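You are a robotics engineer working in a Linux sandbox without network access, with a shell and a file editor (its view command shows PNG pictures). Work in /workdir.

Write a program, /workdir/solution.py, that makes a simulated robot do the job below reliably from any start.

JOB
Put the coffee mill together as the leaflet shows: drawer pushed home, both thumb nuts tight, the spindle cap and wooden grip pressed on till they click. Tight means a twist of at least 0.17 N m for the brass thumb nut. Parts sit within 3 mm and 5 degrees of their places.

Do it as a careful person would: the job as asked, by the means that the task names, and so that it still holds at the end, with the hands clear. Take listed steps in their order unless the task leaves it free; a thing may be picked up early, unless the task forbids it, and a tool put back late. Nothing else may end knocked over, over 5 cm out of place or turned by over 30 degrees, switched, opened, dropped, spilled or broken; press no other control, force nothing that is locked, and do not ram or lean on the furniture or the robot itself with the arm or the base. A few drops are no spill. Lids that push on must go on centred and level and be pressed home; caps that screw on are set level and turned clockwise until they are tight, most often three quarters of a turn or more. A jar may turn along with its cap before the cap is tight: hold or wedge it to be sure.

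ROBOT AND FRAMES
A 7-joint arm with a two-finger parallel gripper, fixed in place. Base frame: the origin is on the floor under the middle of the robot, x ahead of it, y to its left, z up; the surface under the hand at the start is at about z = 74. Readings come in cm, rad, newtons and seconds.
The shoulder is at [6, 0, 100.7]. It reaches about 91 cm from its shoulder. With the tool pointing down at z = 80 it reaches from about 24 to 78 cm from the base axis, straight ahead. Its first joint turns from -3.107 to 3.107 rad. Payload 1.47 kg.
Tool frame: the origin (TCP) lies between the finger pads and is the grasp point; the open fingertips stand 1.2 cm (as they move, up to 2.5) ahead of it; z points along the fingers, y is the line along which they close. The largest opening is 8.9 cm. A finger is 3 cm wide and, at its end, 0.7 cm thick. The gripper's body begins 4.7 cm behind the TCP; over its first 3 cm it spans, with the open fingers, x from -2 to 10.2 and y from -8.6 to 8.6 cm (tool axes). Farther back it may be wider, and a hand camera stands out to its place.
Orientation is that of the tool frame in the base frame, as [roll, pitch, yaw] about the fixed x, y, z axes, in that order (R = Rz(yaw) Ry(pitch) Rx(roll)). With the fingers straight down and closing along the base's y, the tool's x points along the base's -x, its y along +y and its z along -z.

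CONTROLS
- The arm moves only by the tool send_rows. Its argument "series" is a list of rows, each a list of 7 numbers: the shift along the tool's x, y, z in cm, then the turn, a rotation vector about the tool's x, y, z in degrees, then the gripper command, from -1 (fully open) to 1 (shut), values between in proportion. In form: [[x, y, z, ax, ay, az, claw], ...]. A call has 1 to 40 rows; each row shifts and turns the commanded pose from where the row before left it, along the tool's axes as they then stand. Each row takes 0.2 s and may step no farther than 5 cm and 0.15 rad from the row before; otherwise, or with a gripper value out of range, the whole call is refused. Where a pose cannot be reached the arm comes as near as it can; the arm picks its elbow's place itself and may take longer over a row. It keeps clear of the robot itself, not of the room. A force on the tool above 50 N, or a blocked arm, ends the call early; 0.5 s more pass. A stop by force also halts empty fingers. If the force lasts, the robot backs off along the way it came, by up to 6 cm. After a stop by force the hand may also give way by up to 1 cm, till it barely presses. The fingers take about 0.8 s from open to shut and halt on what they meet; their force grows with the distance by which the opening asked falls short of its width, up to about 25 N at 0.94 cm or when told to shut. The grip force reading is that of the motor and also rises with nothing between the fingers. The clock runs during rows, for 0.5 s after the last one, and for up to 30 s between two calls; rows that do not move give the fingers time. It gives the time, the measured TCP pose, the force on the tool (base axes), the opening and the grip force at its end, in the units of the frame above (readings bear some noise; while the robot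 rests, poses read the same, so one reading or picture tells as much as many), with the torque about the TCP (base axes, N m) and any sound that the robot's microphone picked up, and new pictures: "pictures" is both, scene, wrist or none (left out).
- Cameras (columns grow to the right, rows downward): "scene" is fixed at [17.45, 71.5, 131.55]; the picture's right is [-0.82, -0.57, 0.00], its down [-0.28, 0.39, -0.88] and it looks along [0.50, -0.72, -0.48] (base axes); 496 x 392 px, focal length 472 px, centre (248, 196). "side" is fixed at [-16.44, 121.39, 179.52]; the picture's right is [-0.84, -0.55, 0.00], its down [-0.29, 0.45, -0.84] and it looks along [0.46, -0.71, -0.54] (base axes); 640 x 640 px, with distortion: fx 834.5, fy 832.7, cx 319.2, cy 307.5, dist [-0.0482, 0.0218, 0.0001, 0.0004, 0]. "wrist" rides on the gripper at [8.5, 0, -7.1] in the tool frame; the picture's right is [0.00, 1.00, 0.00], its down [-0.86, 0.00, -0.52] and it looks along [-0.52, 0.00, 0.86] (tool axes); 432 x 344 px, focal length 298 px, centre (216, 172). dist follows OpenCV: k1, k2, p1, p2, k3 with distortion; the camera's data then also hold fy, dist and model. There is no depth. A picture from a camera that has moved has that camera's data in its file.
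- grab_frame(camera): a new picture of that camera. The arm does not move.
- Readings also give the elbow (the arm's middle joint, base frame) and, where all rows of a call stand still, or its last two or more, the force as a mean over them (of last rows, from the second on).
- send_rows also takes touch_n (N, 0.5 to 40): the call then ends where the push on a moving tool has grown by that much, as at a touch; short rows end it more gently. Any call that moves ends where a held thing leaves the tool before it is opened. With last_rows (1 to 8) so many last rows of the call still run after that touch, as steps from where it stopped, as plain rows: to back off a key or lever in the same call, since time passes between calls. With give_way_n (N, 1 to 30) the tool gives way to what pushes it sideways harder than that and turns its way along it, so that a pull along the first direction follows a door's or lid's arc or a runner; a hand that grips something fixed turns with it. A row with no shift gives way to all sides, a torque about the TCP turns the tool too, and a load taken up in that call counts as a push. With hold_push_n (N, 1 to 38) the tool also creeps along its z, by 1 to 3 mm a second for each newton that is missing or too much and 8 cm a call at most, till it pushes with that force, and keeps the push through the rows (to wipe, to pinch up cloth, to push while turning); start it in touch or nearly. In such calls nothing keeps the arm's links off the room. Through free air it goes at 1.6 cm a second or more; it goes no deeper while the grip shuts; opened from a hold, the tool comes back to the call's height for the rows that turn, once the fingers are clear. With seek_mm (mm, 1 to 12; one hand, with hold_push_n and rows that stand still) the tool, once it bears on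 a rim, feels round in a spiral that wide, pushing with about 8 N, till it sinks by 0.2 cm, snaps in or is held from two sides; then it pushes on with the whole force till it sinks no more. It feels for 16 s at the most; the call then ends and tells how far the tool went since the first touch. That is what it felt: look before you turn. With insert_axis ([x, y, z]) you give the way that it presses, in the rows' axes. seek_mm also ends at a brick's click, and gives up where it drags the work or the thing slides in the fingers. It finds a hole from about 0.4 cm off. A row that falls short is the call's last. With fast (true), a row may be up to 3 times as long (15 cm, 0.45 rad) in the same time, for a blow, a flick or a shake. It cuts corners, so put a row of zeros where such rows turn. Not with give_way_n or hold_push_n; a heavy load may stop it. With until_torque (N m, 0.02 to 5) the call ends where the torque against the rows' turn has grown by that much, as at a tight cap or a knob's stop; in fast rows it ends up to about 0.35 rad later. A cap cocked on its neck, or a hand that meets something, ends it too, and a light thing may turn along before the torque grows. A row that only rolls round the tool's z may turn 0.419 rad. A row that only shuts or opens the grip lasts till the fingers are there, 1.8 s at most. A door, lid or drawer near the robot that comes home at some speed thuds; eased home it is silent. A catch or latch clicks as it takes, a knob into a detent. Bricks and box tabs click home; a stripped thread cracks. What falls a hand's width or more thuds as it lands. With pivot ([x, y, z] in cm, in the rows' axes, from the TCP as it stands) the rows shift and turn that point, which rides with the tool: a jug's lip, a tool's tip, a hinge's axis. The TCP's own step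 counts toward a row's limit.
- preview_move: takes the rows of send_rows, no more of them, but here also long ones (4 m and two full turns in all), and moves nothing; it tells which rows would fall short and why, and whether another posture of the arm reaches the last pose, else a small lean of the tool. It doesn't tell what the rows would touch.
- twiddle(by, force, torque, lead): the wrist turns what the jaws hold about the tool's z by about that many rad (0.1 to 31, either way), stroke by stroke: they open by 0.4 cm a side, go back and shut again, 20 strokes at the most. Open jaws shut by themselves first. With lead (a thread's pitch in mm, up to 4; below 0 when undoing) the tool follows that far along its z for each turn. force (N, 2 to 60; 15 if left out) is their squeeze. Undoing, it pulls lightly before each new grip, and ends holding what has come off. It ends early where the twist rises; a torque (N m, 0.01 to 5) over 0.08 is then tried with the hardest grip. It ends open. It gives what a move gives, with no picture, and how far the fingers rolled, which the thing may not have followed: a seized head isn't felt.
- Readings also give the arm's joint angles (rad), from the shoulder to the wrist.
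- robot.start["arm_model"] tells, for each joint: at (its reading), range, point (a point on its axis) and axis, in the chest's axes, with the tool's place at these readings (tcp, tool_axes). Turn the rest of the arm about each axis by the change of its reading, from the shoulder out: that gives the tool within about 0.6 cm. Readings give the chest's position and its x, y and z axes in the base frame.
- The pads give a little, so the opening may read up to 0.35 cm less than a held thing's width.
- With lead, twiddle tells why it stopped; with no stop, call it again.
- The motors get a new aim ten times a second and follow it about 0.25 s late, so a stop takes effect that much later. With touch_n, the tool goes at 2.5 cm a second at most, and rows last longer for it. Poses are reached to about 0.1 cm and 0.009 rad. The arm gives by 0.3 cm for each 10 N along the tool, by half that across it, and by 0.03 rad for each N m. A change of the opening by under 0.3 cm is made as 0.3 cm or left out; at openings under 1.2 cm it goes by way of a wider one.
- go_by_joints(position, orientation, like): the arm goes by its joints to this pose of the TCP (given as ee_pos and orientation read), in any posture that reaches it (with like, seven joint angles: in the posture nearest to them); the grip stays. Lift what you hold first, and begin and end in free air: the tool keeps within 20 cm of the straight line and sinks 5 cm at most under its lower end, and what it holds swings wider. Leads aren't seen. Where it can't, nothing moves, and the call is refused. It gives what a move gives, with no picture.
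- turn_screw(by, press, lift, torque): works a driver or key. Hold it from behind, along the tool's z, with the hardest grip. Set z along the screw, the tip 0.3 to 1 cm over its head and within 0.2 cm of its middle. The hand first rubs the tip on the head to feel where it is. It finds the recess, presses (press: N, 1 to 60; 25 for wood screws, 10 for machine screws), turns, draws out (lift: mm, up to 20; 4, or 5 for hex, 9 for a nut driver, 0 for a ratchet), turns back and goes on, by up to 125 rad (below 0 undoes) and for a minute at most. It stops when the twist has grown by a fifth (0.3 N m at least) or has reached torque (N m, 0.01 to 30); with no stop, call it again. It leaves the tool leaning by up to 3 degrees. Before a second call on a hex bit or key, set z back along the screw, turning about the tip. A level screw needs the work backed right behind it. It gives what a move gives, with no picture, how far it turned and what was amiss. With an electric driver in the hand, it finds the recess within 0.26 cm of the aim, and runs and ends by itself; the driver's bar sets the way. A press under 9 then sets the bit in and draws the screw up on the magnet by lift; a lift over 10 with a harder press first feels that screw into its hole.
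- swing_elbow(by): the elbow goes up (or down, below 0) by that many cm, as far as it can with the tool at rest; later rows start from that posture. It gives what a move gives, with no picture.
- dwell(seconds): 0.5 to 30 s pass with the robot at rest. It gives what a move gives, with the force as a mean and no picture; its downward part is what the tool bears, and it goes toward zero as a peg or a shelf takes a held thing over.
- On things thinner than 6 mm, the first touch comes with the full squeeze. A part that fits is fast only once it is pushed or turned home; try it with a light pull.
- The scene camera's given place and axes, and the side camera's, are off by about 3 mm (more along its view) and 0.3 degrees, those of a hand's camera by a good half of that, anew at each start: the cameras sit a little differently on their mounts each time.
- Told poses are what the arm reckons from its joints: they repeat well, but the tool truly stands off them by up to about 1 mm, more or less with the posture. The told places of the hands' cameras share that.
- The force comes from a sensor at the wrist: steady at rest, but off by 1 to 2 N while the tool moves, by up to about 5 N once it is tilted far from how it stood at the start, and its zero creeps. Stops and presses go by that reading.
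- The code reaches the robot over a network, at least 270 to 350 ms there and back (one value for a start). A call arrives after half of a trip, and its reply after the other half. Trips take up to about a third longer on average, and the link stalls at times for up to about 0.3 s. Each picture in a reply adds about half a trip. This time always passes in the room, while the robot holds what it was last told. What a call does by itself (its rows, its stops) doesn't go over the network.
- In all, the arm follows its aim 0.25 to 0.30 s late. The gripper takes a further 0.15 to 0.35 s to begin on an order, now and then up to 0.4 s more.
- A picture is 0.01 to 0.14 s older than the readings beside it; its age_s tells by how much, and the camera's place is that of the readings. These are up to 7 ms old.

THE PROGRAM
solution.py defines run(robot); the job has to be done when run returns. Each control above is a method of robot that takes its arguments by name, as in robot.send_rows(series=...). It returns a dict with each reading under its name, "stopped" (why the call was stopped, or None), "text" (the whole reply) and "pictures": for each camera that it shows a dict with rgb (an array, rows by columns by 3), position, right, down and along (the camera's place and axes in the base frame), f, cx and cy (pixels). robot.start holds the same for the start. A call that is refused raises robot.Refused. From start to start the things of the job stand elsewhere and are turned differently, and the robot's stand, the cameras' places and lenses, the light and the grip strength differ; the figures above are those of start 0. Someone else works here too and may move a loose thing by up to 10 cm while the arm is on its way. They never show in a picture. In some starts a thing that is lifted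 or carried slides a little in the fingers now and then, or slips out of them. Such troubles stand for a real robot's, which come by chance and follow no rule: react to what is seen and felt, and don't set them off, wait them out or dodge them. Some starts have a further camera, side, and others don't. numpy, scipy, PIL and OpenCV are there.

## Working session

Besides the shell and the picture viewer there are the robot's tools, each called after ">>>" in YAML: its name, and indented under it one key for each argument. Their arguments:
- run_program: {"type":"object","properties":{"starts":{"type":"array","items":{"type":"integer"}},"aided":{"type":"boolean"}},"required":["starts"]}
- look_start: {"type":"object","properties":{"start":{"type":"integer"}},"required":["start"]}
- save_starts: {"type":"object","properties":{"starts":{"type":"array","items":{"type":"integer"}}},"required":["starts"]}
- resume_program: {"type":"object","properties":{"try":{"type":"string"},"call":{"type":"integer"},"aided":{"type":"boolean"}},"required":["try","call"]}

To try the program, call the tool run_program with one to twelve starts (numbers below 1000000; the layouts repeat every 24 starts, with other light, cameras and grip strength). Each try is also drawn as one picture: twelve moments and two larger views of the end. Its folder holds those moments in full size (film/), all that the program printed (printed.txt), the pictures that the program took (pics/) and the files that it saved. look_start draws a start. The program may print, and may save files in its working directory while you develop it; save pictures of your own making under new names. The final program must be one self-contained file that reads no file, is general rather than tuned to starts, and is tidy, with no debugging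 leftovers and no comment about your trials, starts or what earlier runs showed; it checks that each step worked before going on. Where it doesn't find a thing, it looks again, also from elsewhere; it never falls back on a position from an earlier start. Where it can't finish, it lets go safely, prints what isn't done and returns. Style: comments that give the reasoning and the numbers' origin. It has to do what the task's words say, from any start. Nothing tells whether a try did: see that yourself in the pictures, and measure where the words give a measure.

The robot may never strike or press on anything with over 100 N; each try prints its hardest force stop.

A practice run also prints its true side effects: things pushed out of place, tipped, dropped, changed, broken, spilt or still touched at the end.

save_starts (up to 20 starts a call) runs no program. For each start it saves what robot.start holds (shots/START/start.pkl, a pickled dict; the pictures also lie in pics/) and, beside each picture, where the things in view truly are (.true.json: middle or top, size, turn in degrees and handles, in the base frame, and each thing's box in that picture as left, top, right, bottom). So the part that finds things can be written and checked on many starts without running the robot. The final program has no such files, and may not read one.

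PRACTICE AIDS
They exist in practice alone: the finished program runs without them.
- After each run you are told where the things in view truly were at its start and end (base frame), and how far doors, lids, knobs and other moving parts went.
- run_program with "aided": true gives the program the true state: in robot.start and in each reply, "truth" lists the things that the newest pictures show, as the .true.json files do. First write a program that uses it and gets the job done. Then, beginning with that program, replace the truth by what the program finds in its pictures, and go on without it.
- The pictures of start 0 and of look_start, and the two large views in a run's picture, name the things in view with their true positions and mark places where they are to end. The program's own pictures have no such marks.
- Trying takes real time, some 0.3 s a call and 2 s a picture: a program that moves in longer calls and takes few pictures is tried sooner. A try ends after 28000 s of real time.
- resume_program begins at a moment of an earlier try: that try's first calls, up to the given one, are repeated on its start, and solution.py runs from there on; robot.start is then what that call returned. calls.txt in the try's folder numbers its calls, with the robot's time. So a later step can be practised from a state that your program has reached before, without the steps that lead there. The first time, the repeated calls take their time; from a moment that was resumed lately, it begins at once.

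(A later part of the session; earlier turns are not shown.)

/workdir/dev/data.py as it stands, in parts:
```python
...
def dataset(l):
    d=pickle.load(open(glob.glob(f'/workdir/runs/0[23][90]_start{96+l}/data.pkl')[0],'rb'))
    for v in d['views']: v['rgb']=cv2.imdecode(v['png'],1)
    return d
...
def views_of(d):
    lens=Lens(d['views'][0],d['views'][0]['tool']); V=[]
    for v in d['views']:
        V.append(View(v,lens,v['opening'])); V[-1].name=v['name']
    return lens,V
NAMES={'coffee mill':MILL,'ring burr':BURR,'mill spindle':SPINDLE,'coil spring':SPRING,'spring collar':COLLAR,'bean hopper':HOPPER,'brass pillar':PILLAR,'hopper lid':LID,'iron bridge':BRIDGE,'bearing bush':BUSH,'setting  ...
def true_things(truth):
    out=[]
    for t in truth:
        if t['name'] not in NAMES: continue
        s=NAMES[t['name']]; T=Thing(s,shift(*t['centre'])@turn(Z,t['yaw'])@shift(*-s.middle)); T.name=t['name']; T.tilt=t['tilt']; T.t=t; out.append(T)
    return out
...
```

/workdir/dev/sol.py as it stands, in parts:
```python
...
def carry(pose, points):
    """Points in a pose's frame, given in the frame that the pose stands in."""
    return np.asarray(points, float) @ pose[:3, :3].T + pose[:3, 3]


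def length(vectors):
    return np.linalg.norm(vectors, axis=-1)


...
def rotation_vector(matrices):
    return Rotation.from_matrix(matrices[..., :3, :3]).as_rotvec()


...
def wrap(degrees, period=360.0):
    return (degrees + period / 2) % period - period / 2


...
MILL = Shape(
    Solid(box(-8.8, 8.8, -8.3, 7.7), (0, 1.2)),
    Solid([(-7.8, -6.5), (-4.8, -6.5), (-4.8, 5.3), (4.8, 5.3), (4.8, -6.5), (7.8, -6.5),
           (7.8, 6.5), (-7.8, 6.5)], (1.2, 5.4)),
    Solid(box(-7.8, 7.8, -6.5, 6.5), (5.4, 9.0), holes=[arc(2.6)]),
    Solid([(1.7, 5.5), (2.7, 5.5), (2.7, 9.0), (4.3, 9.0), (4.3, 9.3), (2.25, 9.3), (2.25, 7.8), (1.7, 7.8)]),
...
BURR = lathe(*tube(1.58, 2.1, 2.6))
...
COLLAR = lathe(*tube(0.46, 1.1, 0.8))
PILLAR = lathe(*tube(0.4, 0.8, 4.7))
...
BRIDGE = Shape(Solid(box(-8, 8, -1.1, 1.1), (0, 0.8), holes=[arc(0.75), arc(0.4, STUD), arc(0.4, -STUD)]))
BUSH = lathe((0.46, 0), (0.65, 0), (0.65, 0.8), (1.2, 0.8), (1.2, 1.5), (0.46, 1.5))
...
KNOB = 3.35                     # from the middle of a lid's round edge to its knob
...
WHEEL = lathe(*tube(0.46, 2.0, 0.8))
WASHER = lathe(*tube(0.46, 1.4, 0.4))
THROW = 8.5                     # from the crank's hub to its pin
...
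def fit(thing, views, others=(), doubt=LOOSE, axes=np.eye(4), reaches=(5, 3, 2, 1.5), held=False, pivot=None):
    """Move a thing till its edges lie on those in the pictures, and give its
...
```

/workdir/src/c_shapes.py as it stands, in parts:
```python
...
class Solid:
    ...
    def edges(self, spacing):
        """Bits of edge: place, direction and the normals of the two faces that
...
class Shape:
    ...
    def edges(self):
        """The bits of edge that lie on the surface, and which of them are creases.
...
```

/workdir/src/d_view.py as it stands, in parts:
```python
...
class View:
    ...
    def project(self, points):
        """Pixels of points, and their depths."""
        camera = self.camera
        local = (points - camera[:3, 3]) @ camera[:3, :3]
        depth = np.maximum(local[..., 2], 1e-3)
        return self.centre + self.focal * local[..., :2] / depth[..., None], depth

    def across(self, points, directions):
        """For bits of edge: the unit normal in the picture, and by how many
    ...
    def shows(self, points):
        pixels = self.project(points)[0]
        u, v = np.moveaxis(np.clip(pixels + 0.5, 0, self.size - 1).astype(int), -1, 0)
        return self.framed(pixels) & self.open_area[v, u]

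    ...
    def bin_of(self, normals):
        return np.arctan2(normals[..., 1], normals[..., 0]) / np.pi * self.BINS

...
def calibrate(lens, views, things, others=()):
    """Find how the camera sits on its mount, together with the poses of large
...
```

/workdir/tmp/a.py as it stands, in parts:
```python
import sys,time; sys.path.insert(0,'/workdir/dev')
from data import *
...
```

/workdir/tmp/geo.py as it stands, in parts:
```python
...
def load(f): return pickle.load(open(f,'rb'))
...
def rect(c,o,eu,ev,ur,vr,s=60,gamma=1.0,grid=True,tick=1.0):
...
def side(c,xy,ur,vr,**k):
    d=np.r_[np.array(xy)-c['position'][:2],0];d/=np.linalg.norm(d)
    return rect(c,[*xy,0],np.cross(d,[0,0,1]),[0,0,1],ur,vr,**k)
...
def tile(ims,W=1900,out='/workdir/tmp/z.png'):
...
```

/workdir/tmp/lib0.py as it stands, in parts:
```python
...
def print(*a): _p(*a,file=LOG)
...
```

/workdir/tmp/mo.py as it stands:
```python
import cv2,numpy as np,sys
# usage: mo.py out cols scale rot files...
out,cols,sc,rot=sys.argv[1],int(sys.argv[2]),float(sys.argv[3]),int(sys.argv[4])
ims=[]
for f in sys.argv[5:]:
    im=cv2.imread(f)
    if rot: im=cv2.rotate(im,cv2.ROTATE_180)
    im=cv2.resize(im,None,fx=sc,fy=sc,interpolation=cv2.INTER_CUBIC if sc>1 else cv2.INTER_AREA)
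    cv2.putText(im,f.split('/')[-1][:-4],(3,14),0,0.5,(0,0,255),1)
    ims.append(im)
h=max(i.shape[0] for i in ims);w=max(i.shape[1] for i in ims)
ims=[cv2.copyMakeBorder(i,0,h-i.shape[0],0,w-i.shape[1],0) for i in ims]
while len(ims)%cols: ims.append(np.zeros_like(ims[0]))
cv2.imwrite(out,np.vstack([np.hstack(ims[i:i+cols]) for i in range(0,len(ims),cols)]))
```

View /workdir/tmp/z.png

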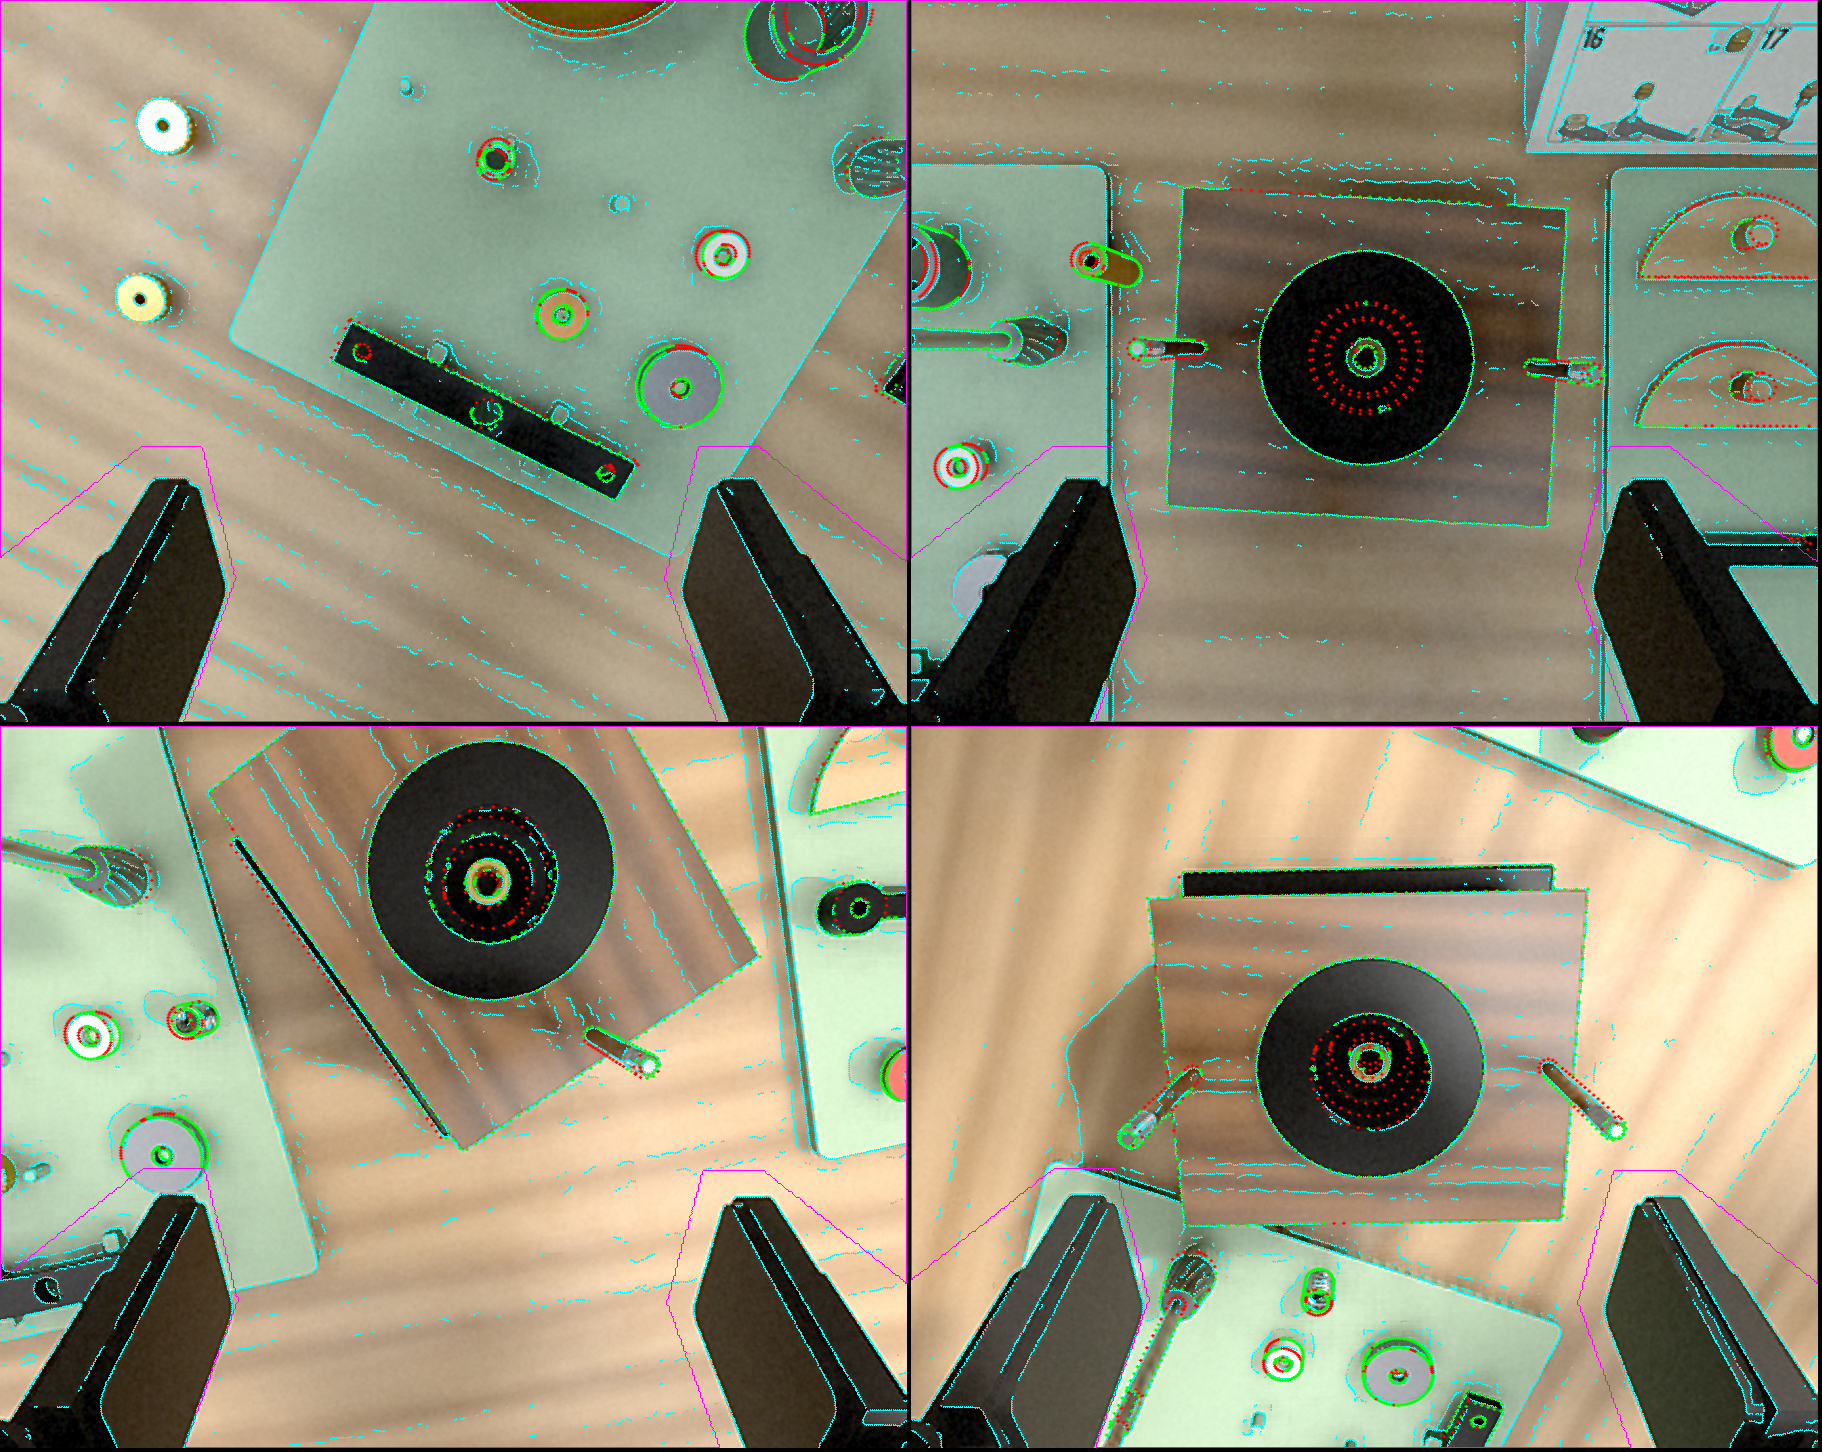

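```bash
cd /workdir; cat > dev/tomo.py <<'EOF'
import sys,time; sys.path.insert(0,'/workdir/dev')
from data import *
def prepared(l):
    d=dataset(l); lens,V=views_of(d); T=true_things(d['truth'])
    seen=[];T=[t for t in T if not any(length(t.middle-s)<.5 for s in seen) and not seen.append(t.middle)]
    flat=[t for t in T if t.tilt==0]
    for t in flat:
        f=t.t['foot_top_z'][0]; t.pose[2,3]=f
    use=[t for t in flat if t.shape in (WHEEL,WASHER,COLLAR,BURR,BRIDGE,PILLAR,BUSH,MILL)]
    calibrate(lens,V,use,T)
    return lens,V,T,flat
if __name__=='__main__':
    out={}
    for l in range(24):
        lens,V,T,flat=prepared(l); dz=[]
        for t in flat:
            z=t.t['foot_top_z'][0]; dz.append(t.pose[2,3]-z); t.pose[2,3]=z
            vs=[v for v in V if v.shows(t.middle)]
            t.score=fit(t,vs,[o for o in T if o is not t],(1,1,.003,.01,.01,20))
        print(l,lens.error[:3,3],np.degrees(rotation_vector(lens.error)),np.array(dz)[:6],np.array([t.score for t in flat]))
        out[l]=(lens.error,[(t.name,t.pose,t.tilt) for t in T])
    pickle.dump(out,open('/workdir/dev/poses.pkl','wb'))
EOF
cat > dev/tomo2.py <<'EOF'
import sys,time; sys.path.insert(0,'/workdir/dev')
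from data import *
P=pickle.load(open('/workdir/dev/poses.pkl','rb'))
ang=np.radians(np.arange(0,360,15))
def ring(x=0,y=0,angs=ang): return lambda a,z:(np.stack(np.broadcast_arrays(x+a[...,None]*np.cos(angs),y+a[...,None]*np.sin(angs),z[...,None]),-1),np.c_[-np.sin(angs),np.cos(angs),0*angs])
def alongx(xs): xs=np.array(xs,float); return lambda a,z:(np.stack(np.broadcast_arrays(xs,a[...,None],z[...,None]),-1),np.tile(X,(len(xs),1)))
def alongy(ys): ys=np.array(ys,float); return lambda a,z:(np.stack(np.broadcast_arrays(a[...,None],ys,z[...,None]),-1),np.tile(Y,(len(ys),1)))
L=np.linspace
JOBS={
'A':[('coffee mill','ring',ring(),(0,4.8),(4.5,10)),('coffee mill','y',alongx([-7,-6,6,7]),(-9,-4),(-.5,10)),('coffee mill','y',alongx([-7,-3,3,7]),(4,9),(-.5,10)),('coffee mill','x',alongy([-6,-4,-2,2,4,6]),(4,9.5),(-.5,10)),('coffee mill','stud',ring(6.8),(0,1),(8.5,16.5)),
 ('bean hopper','',ring(),(1.5,6),(-.3,4.8)),('hopper lid','rim',ring(angs=np.radians(L(25,155,12))),(4.5,6),(-.3,1.5)),('hopper lid','chord',alongx(L(-4,4,9)),(.5,2.5),(-.3,1.5)),('hopper lid','knob',ring(0,KNOB),(0,1.2),(0,2.8))],
'B':[(n,'',ring(),(0,r),(-.3,h)) for n,r,h in (('ring burr',2.5,3),('coil spring',1.2,2.4),('spring collar',1.5,1.2),('brass pillar',1.2,5.1),('bearing bush',1.6,1.9),('setting wheel',2.4,1.2),('fibre washer',1.8,.8),('crank handle',1.6,1.9))]+
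 [('crank handle','boss',ring(THROW),(0,1.2),(-.3,3.6)),('crank handle','arm',alongx(L(2,7,8)),(-1,1),(-.3,1.6)),('iron bridge','',alongx(L(-7,7,12)),(.5,1.6),(-.3,1.2)),('iron bridge','end',alongy([-.8,-.4,0,.4,.8]),(7.3,8.6),(-.3,1.2)),('iron bridge','hole',ring(),(0,1),(-.3,1.2)),('iron bridge','hole2',ring(6.8),(0,.8),(-.3,1.2)),('mill spindle','',ring(),(0,1.7),(-.3,5))],
'C':[('mill drawer','x',alongy(L(1,10,8)),(3,5),(-.3,4.6)),('mill drawer','back',alongx(L(-3.5,3.5,8)),(10,12),(-.3,4.6)),('mill drawer','front',alongx([-3.5,-3,-2,2,3,3.5]),(-1.8,1.2),(-.5,5.4)),('mill drawer','ear',alongy([-.8,-.6,-.4,-.2]),(4.6,6),(-.5,5.4))]}
jobs=JOBS[sys.argv[1]]; acc=[]
for j in jobs:
    st=.025 if (j[3][1]-j[3][0])*(j[4][1]-j[4][0])<9 else .05
    a,z=np.meshgrid(np.arange(*j[3],st),np.arange(j[4][1],j[4][0],-st)); acc.append([np.zeros(a.shape),0,j[2](a,z),st])
for l in range(0,24,int(sys.argv[2])):
    lens,V=views_of(dataset(l)); lens.error=P[l][0]
    for v in V:
        maps=None
        for j,A in zip(jobs,acc):
            for n,pose,tilt in P[l][1]:
                if n!=j[0] or tilt: continue
                pts,dirs=A[2]; c=carry(pose,pts[pts.shape[0]//2,pts.shape[1]//2])
                if not v.shows(c).all(): continue
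                if maps is None:
                    px,nm=v.edges; maps=np.zeros((8,344*3,432*3),np.float32)
                    for b in range(8):
                        u,w=np.clip(np.round(px*3),0,v.size*3-1).astype(int)[np.abs(wrap(v.bin_of(nm)-b,8))<.9].T; maps[b][w,u]=1; maps[b]=cv2.GaussianBlur(maps[b],(0,0),1.1)
                b=np.round(v.bin_of(v.across(c,dirs@pose[:3,:3].T)[0])).astype(int)%8
                q=np.clip(np.round(v.project(carry(pose,pts))[0]*3),0,v.size*3-1).astype(int)
                A[0]+=maps[b,q[...,1],q[...,0]].mean(-1); A[1]+=1
ims=[]
for j,A in zip(jobs,acc):
    m=A[0]/A[1]/.12; s=A[3]; k=4 if s<.03 else 4
    im=cv2.applyColorMap(np.uint8(255*np.clip(m/m.max(),0,1)),cv2.COLORMAP_INFERNO); im=cv2.resize(im,None,fx=k,fy=k,interpolation=cv2.INTER_CUBIC)
    pk=np.argwhere((ndimage.maximum_filter(m,7)==m)&(m>.3*m.max())); pk=sorted(pk,key=lambda p:-m[tuple(p)])[:7]
    print(j[0],j[1],' '.join(f'({j[3][0]+x*s:.2f},{j[4][1]-y*s:.2f}):{m[y,x]:.2f}' for y,x in pk))
    for a in range(int(np.ceil(j[3][0])),int(np.ceil(j[3][1]))): cv2.putText(im,f'|{a}',(int((a-j[3][0])/s*k),im.shape[0]-3),0,.4,(255,255,0))
    for z in range(int(np.ceil(j[4][0])),int(np.ceil(j[4][1]))): cv2.putText(im,f'_{z}',(0,int((j[4][1]-z)/s*k)),0,.4,(255,255,0))
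    cv2.putText(im,j[0].split()[1]+' '+j[1],(25,12),0,.45,(255,255,255)); ims.append(im)
tile(ims)
EOF
time python3 dev/tomo.py; time python3 dev/tomo2.py A 2
```

```text
0 [-0.12  0.   -0.34] [-0.03  0.07  0.02] [-0.04  0.    0.    0.   -0.05 -0.02] [0.61 0.77 0.63 0.68 0.78 0.77 0.8  0.84 0.84 0.77 0.78 0.75 0.79 0.55]
1 [-0.16 -0.03  0.14] [ 0.23 -0.2   0.18] [-0.03  0.02  0.    0.   -0.06  0.01] [0.62 0.81 0.69 0.72 0.78 0.84 0.81 0.85 0.77 0.74 0.79 0.71 0.79 0.61]
2 [-0.23 -0.09  0.04] [-0.17 -0.07 -0.01] [-0.09 -0.02  0.    0.   -0.09  0.  ] [0.6  0.79 0.67 0.71 0.76 0.73 0.79 0.81 0.83 0.78 0.7  0.76 0.72 0.73 0.55 0.64]
3 [ 0.12  0.05 -0.28] [-0.04 -0.17  0.23] [-0.04 -0.03  0.    0.   -0.1   0.  ] [0.64 0.78 0.71 0.73 0.74 0.81 0.79 0.81 0.77 0.79 0.73 0.78 0.73 0.84 0.67]
4 [-0.18  0.07 -0.13] [0.04 0.01 0.01] [ 0.02  0.03  0.    0.   -0.05  0.  ] [0.64 0.84 0.67 0.69 0.78 0.8  0.85 0.76 0.8  0.82 0.83 0.72 0.81 0.65 0.68]
5 [-0.02 -0.03  0.14] [-0.04 -0.1  -0.11] [-0.09 -0.04  0.    0.   -0.08  0.  ] [0.62 0.78 0.63 0.69 0.75 0.78 0.78 0.79 0.78 0.7  0.74 0.73 0.76 0.59 0.66]
6 [-0.2   0.08  0.31] [-0.07 -0.09  0.1 ] [-0.03  0.01  0.    0.   -0.06 -0.03] [0.63 0.8  0.69 0.75 0.77 0.84 0.77 0.83 0.8  0.82 0.79 0.76 0.81 0.63]
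7 [ 0.21  0.1  -0.41] [-0.02  0.07 -0.19] [-0.1  -0.01  0.    0.   -0.08  0.  ] [0.53 0.7  0.58 0.61 0.73 0.78 0.69 0.73 0.7  0.73 0.62 0.67 0.66 0.65 0.56 0.52]
8 [-0.25 -0.21 -0.05] [ 0.06  0.01 -0.02] [-0.07 -0.06  0.    0.   -0.11 -0.05] [0.63 0.77 0.71 0.66 0.75 0.8  0.75 0.78 0.79 0.78 0.78 0.73 0.82 0.6  0.67]
9 [ 0.04  0.04 -0.16] [-0.14  0.03 -0.04] [-0.09 -0.15  0.    0.   -0.11 -0.03] [0.6  0.69 0.64 0.68 0.74 0.77 0.72 0.77 0.76 0.72 0.74 0.68 0.71 0.58 0.6 ]
10 [-0.14 -0.04 -0.15] [-0.01 -0.1   0.08] [-0.06 -0.07  0.   -0.09 -0.03  0.  ] [0.61 0.77 0.68 0.76 0.81 0.79 0.82 0.82 0.78 0.8  0.76 0.79 0.62 0.81 0.7 ]
11 [ 0.1  -0.04 -0.14] [-0.24  0.11 -0.04] [-0.09 -0.1   0.    0.   -0.08  0.  ] [0.61 0.74 0.67 0.76 0.76 0.77 0.76 0.81 0.76 0.78 0.68 0.72 0.72 0.56 0.58]
12 [ 0.27 -0.15 -0.11] [ 0.01 -0.01 -0.07] [ 0.02  0.03  0.    0.   -0.02  0.  ] [0.63 0.83 0.61 0.75 0.78 0.84 0.84 0.77 0.83 0.81 0.78 0.82 0.7  0.77 0.53 0.6 ]
13 [-0.08 -0.2  -0.32] [-0.02  0.1  -0.11] [-0.11 -0.09  0.    0.   -0.1   0.  ] [0.55 0.75 0.69 0.71 0.75 0.83 0.77 0.78 0.76 0.8  0.76 0.8  0.74 0.76 0.59 0.62]
14 [-0.01 -0.02  0.49] [-0.04 -0.09 -0.08] [-0.06 -0.03  0.    0.   -0.09 -0.03] [0.62 0.74 0.67 0.72 0.75 0.82 0.75 0.76 0.81 0.74 0.73 0.68 0.74 0.57]
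15 [-0.12  0.13 -0.19] [ 0.05 -0.12  0.01] [-0.12  0.    0.   -0.11  0.   -0.09] [0.59 0.68 0.69 0.74 0.77 0.75 0.81 0.81 0.76 0.73 0.74 0.7  0.74 0.64 0.59]
16 [ 0.   -0.06  0.08] [-0.09 -0.1   0.11] [-0.06  0.    0.   -0.09  0.   -0.04] [0.62 0.71 0.71 0.76 0.85 0.83 0.82 0.79 0.78 0.75 0.77 0.75 0.84 0.6  0.62]
17 [ 0.07  0.07 -0.27] [-0.05 -0.16 -0.01] [-0.06 -0.03  0.    0.   -0.07  0.  ] [0.61 0.74 0.66 0.67 0.75 0.75 0.84 0.78 0.82 0.79 0.73 0.73 0.67 0.71 0.55 0.63]
18 [-0.16 -0.05 -0.06] [-0.1  -0.11 -0.08] [-0.05 -0.05  0.    0.   -0.06  0.  ] [0.65 0.82 0.68 0.67 0.82 0.79 0.85 0.78 0.81 0.84 0.79 0.79 0.82 0.83 0.63 0.62]
19 [0.08 0.02 0.19] [0.05 0.04 0.09] [-0.03 -0.04  0.    0.   -0.06  0.  ] [0.63 0.76 0.65 0.74 0.75 0.77 0.77 0.83 0.8  0.78 0.72 0.75 0.71 0.77 0.62 0.69]
20 [ 0.13  0.17 -0.34] [ 0.12 -0.08 -0.2 ] [-0.12 -0.1   0.    0.   -0.13 -0.04] [0.58 0.75 0.66 0.69 0.69 0.76 0.75 0.75 0.8  0.63 0.69 0.67 0.75 0.6 ]
21 [-0.2   0.05 -0.28] [0.07 0.28 0.06] [-0.14  0.02  0.    0.   -0.08 -0.01] [0.54 0.73 0.61 0.62 0.75 0.61 0.76 0.69 0.77 0.67 0.71 0.7  0.68 0.54 0.63]
22 [-0.17 -0.16 -0.17] [-0.03 -0.15  0.15] [-0.06 -0.02  0.    0.   -0.08  0.  ] [0.62 0.81 0.69 0.75 0.82 0.82 0.82 0.79 0.81 0.79 0.77 0.81 0.84 0.62]
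23 [ 0.03  0.01 -0.35] [ 0.15 -0.03 -0.1 ] [-0.07 -0.08  0.    0.   -0.08 -0.02] [0.6  0.76 0.65 0.75 0.78 0.81 0.79 0.81 0.81 0.68 0.79 0.83 0.79 0.57]
coffee mill ring (4.30,9.25):0.74 (0.80,7.55):0.73 (0.55,7.55):0.55 (2.30,9.40):0.25
coffee mill y (-6.50,9.00):0.62 (-8.20,0.50):0.41 (-6.55,1.25):0.30 (-4.15,9.00):0.29 (-6.50,0.90):0.26 (-6.65,2.20):0.23 (-8.30,2.20):0.21
coffee mill y (6.50,8.90):0.65 (7.75,0.55):0.22 (7.40,7.65):0.21 (6.10,9.40):0.20
coffee mill x (7.80,8.95):0.59 (8.80,0.65):0.31 (8.80,1.05):0.31 (8.20,7.65):0.21 (7.85,1.35):0.21
coffee mill stud (0.20,15.88):0.32 (0.28,9.00):0.31 (0.30,14.32):0.18 (0.30,15.22):0.12 (0.28,13.32):0.11 (0.28,11.82):0.11 (0.28,12.78):0.11
bean hopper  (5.25,4.20):0.68 (2.20,1.10):0.61 (5.55,4.20):0.61 (2.10,0.35):0.33
hopper lid rim (5.53,0.72):0.76
hopper lid chord (1.20,0.70):0.82
hopper lid knob (0.73,2.00):0.29 (0.73,0.77):0.26 (0.45,2.20):0.23
real	0m41.164s
user	1m2.241s
sys	0m0.072s

real	0m12.194s
user	0m11.543s
sys	0m0.827s
```

View /workdir/tmp/z.png

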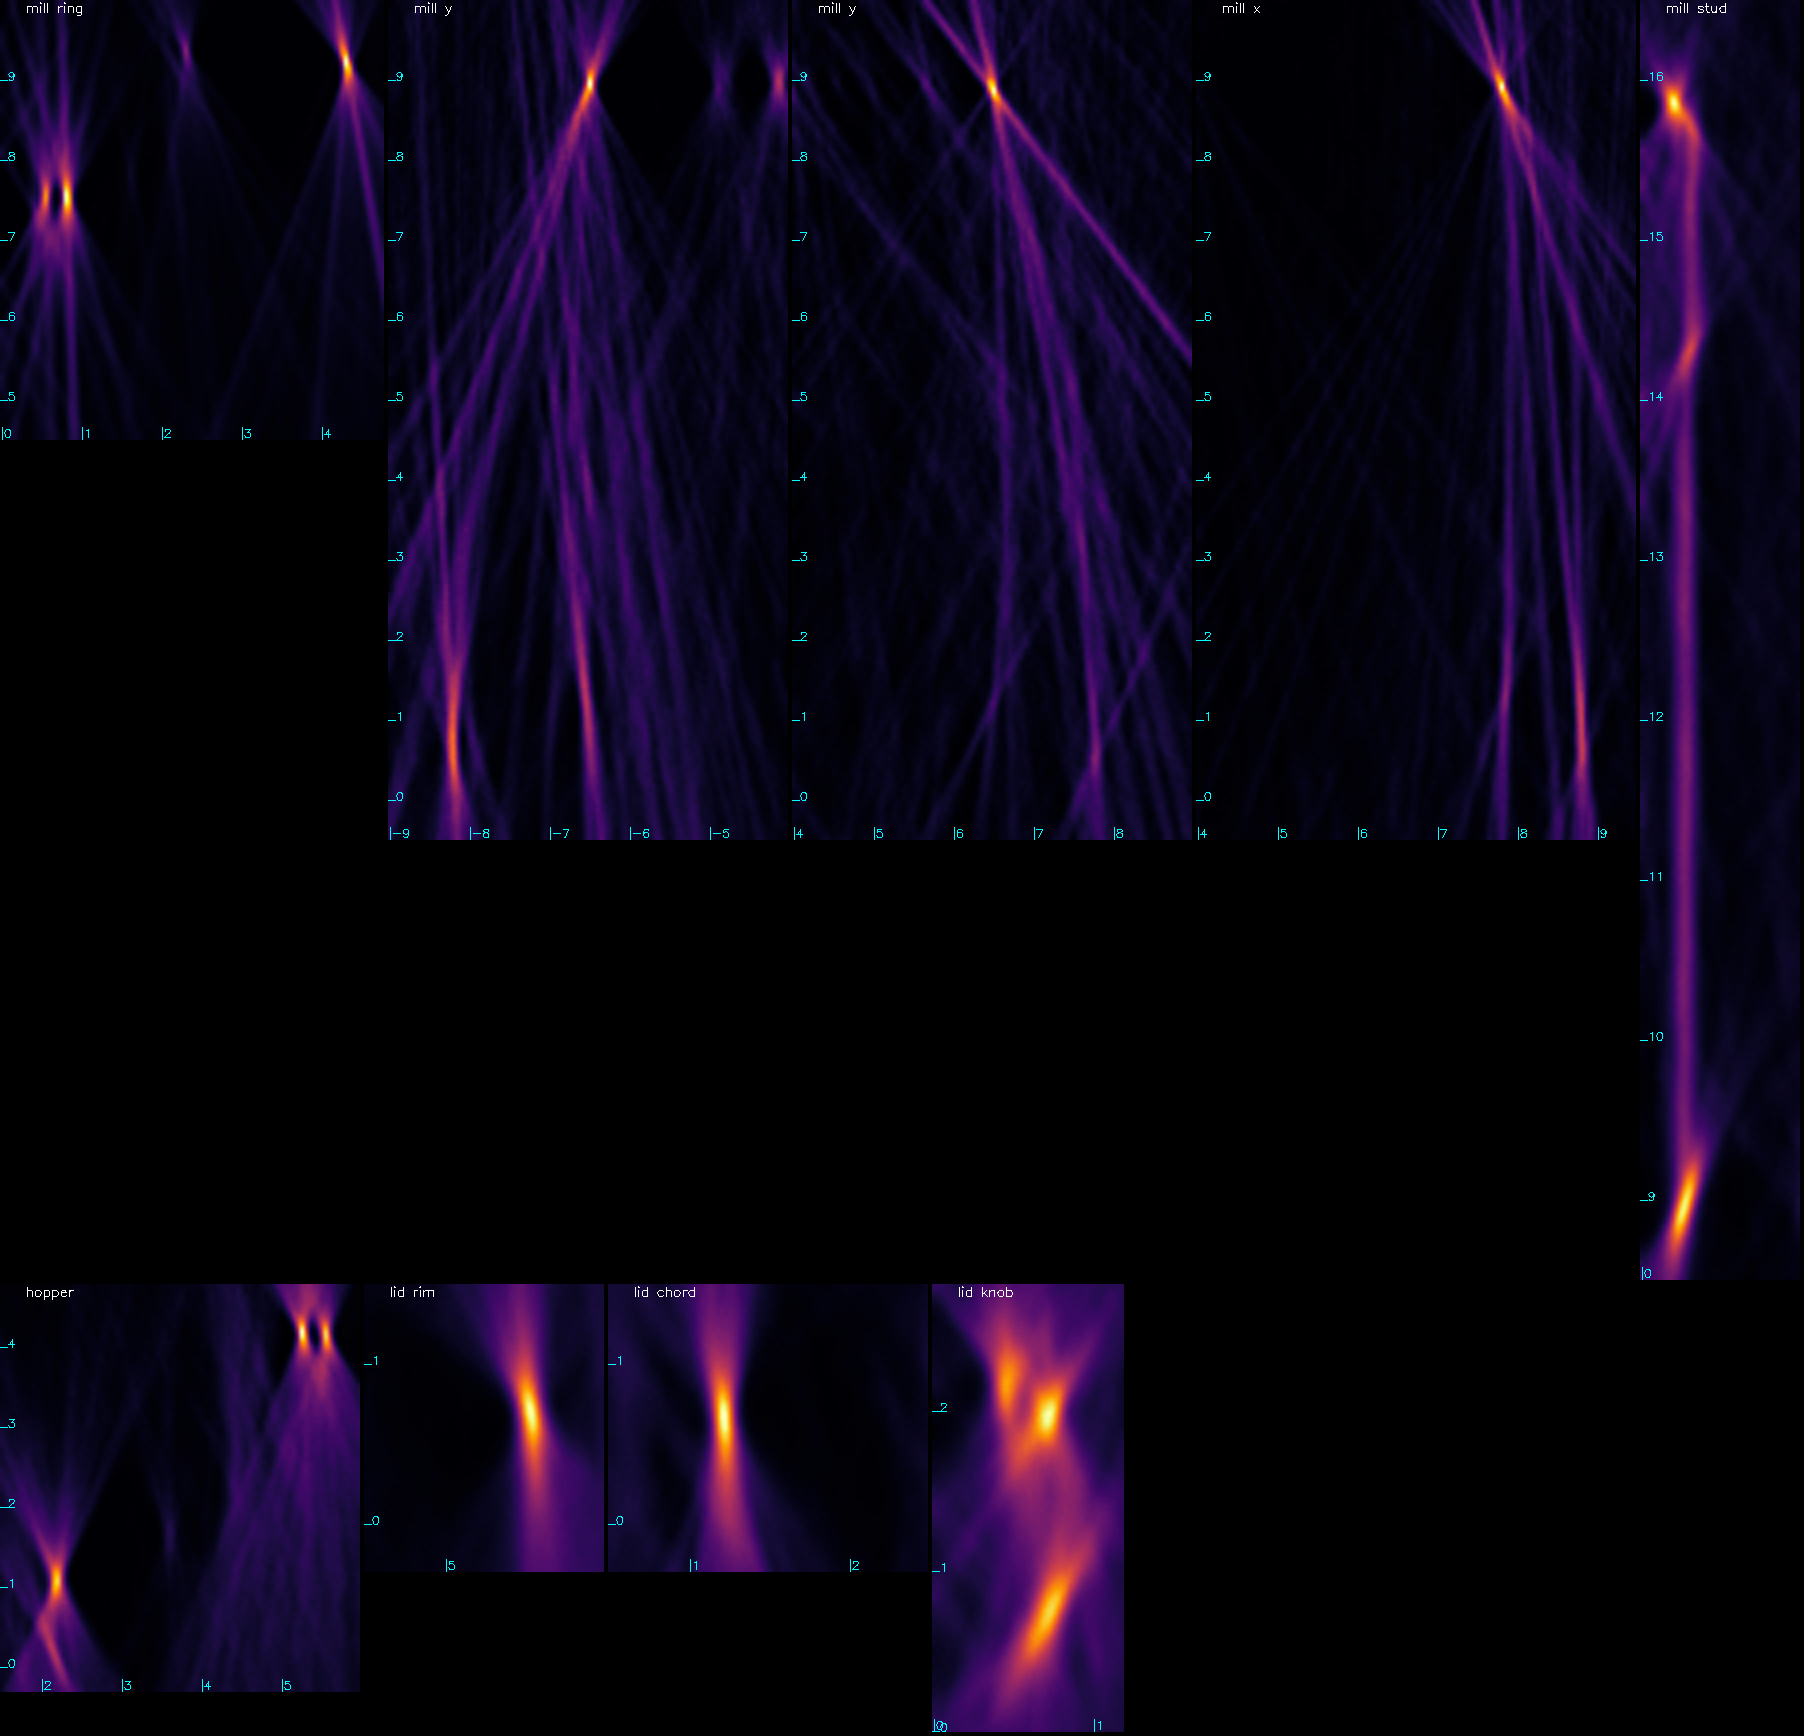

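```bash
cd /workdir; python3 dev/tomo2.py C 2; cp tmp/z.png tmp/z2.png; python3 dev/tomo2.py B 1; python3 tmp/mo.py tmp/z2.png 4 1 0 runs/005_start13/l_{cap,crank,crankhub,drawer,grip,grip2,hopper,lid,mill,millfront,nut,spindle,spindletop,bush,washer,hole}.png
```

```text
mill drawer x (4.40,3.95):0.71 (3.95,4.05):0.46 (4.85,3.95):0.43 (4.45,0.35):0.39 (4.60,1.20):0.39 (4.50,2.80):0.37 (4.10,3.05):0.35
mill drawer back (10.85,3.95):0.73 (11.30,4.00):0.62 (11.30,-0.00):0.41 (11.50,2.85):0.37 (11.50,3.20):0.36 (11.00,3.30):0.32 (11.45,1.55):0.31
mill drawer front (-1.00,4.75):0.57 (-0.15,4.60):0.48 (0.00,0.50):0.41 (-0.15,5.05):0.38 (-1.55,1.75):0.37 (-1.40,2.60):0.34 (-1.20,2.45):0.34
mill drawer ear (5.10,4.78):0.35 (5.22,0.70):0.34 (4.95,-0.38):0.28 (5.20,0.50):0.27 (5.30,0.98):0.26 (5.30,1.15):0.24 (5.12,0.20):0.22
ring burr  (1.53,2.52):0.68 (2.08,2.52):0.48 (2.10,0.05):0.29 (1.53,0.05):0.21
coil spring  (0.55,1.90):0.45 (0.80,1.90):0.35 (0.80,-0.03):0.17
spring collar  (1.07,0.72):0.79 (0.48,0.70):0.76 (0.23,0.57):0.30
brass pillar  (0.38,4.60):0.53 (0.75,4.65):0.51 (0.78,-0.00):0.37
bearing bush  (0.40,1.47):0.71 (1.15,1.45):0.67
setting wheel  (0.53,0.72):0.64 (1.98,0.75):0.52 (0.25,0.57):0.51 (2.15,0.45):0.29
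fibre washer  (1.38,0.38):0.72 (0.28,0.35):0.68 (0.53,0.40):0.34
crank handle  (1.18,1.30):0.49 (0.38,1.35):0.40 (1.15,-0.08):0.34
crank handle boss (0.30,3.02):0.32 (0.78,1.27):0.32 (0.75,-0.08):0.25 (0.28,1.35):0.13 (0.38,1.88):0.10
crank handle arm (-0.57,1.02):0.66 (-0.55,1.20):0.64 (0.58,1.15):0.64 (-0.45,1.60):0.45 (0.93,0.02):0.27 (0.05,-0.15):0.25 (-0.80,0.32):0.23
iron bridge  (1.08,0.82):0.48 (1.08,0.02):0.37 (1.10,0.47):0.25 (1.43,1.20):0.22 (1.53,-0.28):0.19
iron bridge end (7.97,0.65):0.68 (7.97,0.02):0.46 (8.00,0.25):0.44
iron bridge hole (0.73,0.75):0.37 (0.65,0.20):0.30
iron bridge hole2 (0.38,0.80):0.42 (0.20,0.40):0.26
mill spindle  (1.30,1.80):0.40 (0.90,4.35):0.37 (0.95,0.00):0.21 (0.35,4.30):0.20
```

View /workdir/tmp/z2.png

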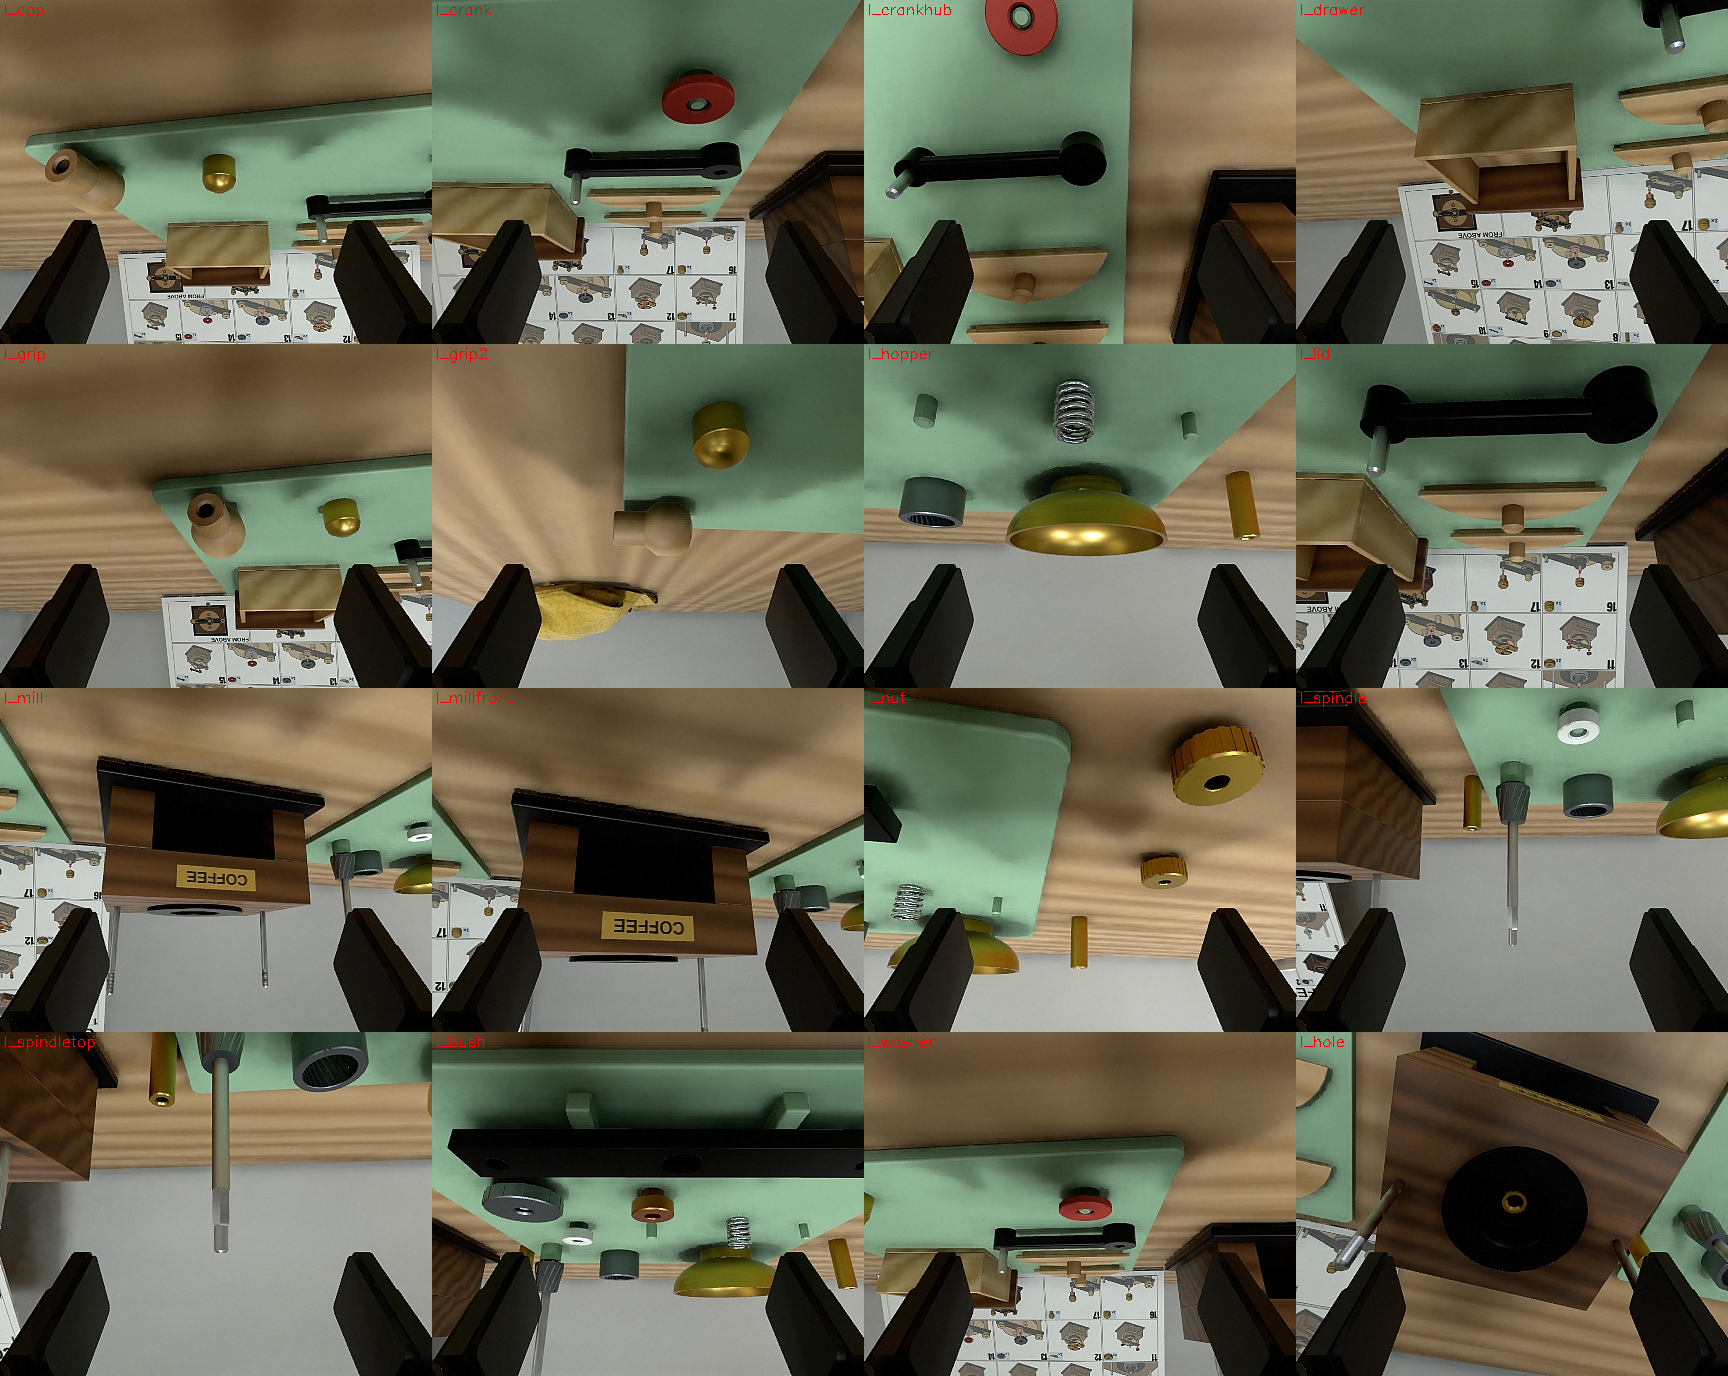

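```bash
cd /workdir; cat > tmp/a.py <<'EOF'
import sys,time; sys.path.insert(0,'/workdir/dev')
from data import *
import geo
P=pickle.load(open('/workdir/dev/poses.pkl','rb'))
out=[]
for z in (75.6,76.0,76.4):
  acc=0
  for l in range(0,24,2):
    lens,V=views_of(dataset(l)); lens.error=P[l][0]
    c=[p for n,p,t in P[l][1] if n=='iron bridge'][0][:3,3]+[12.5,0,0]
    s=19; xs=np.arange(17,-17,-1/s); ys=np.arange(15,-15,-1/s); G=np.stack(np.broadcast_arrays(c[0]+xs[:,None],c[1]+ys[None],z),-1)
    for v in V[:18]:
        e=np.zeros((344*2,432*2),np.float32); u,w=np.clip(np.round(v.edges[0]*2),0,v.size*2-1).astype(int).T; e[w,u]=1; e=cv2.GaussianBlur(e,(0,0),.8)
        q=(v.project(G)[0]*2).astype(np.float32); acc=acc+cv2.remap(e,q[...,0],q[...,1],1)*v.shows(G)
  im=cv2.applyColorMap(np.uint8(255*np.clip(acc/np.percentile(acc,99.7),0,1)),cv2.COLORMAP_INFERNO)
  for x in range(-16,17,2): cv2.putText(im,f'_{x}',(0,int((17-x)*s)),0,.35,(255,255,0))
  for y in range(-14,15,2): cv2.putText(im,f'|{y}',(int((15-y)*s)-1,10),0,.35,(255,255,0))
  out.append(im)
c=geo.load('runs/005_start13/l_bush.pkl'); out.append(geo.rect(c,[49.0,21,0],-Y,Z,(-6,6),(73.5,77.5),s=50,gamma=.6))
c=geo.load('runs/005_start13/l_hopper.pkl'); out.append(geo.side(c,[72.3,27.8],(-6,6),(74,80),s=50,gamma=.6))
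c=geo.load('runs/005_start13/l_spindle.pkl'); out.append(geo.side(c,[69.5,10.5],(-2,2),(74,80),s=60,gamma=.6))
c=geo.load('runs/005_start13/l_washer.pkl'); out.append(geo.side(c,[52,-24],(-2,2),(74,77),s=60,gamma=.6))
tile(out)
EOF
python3 tmp/a.py
```

```text
(no output)
```

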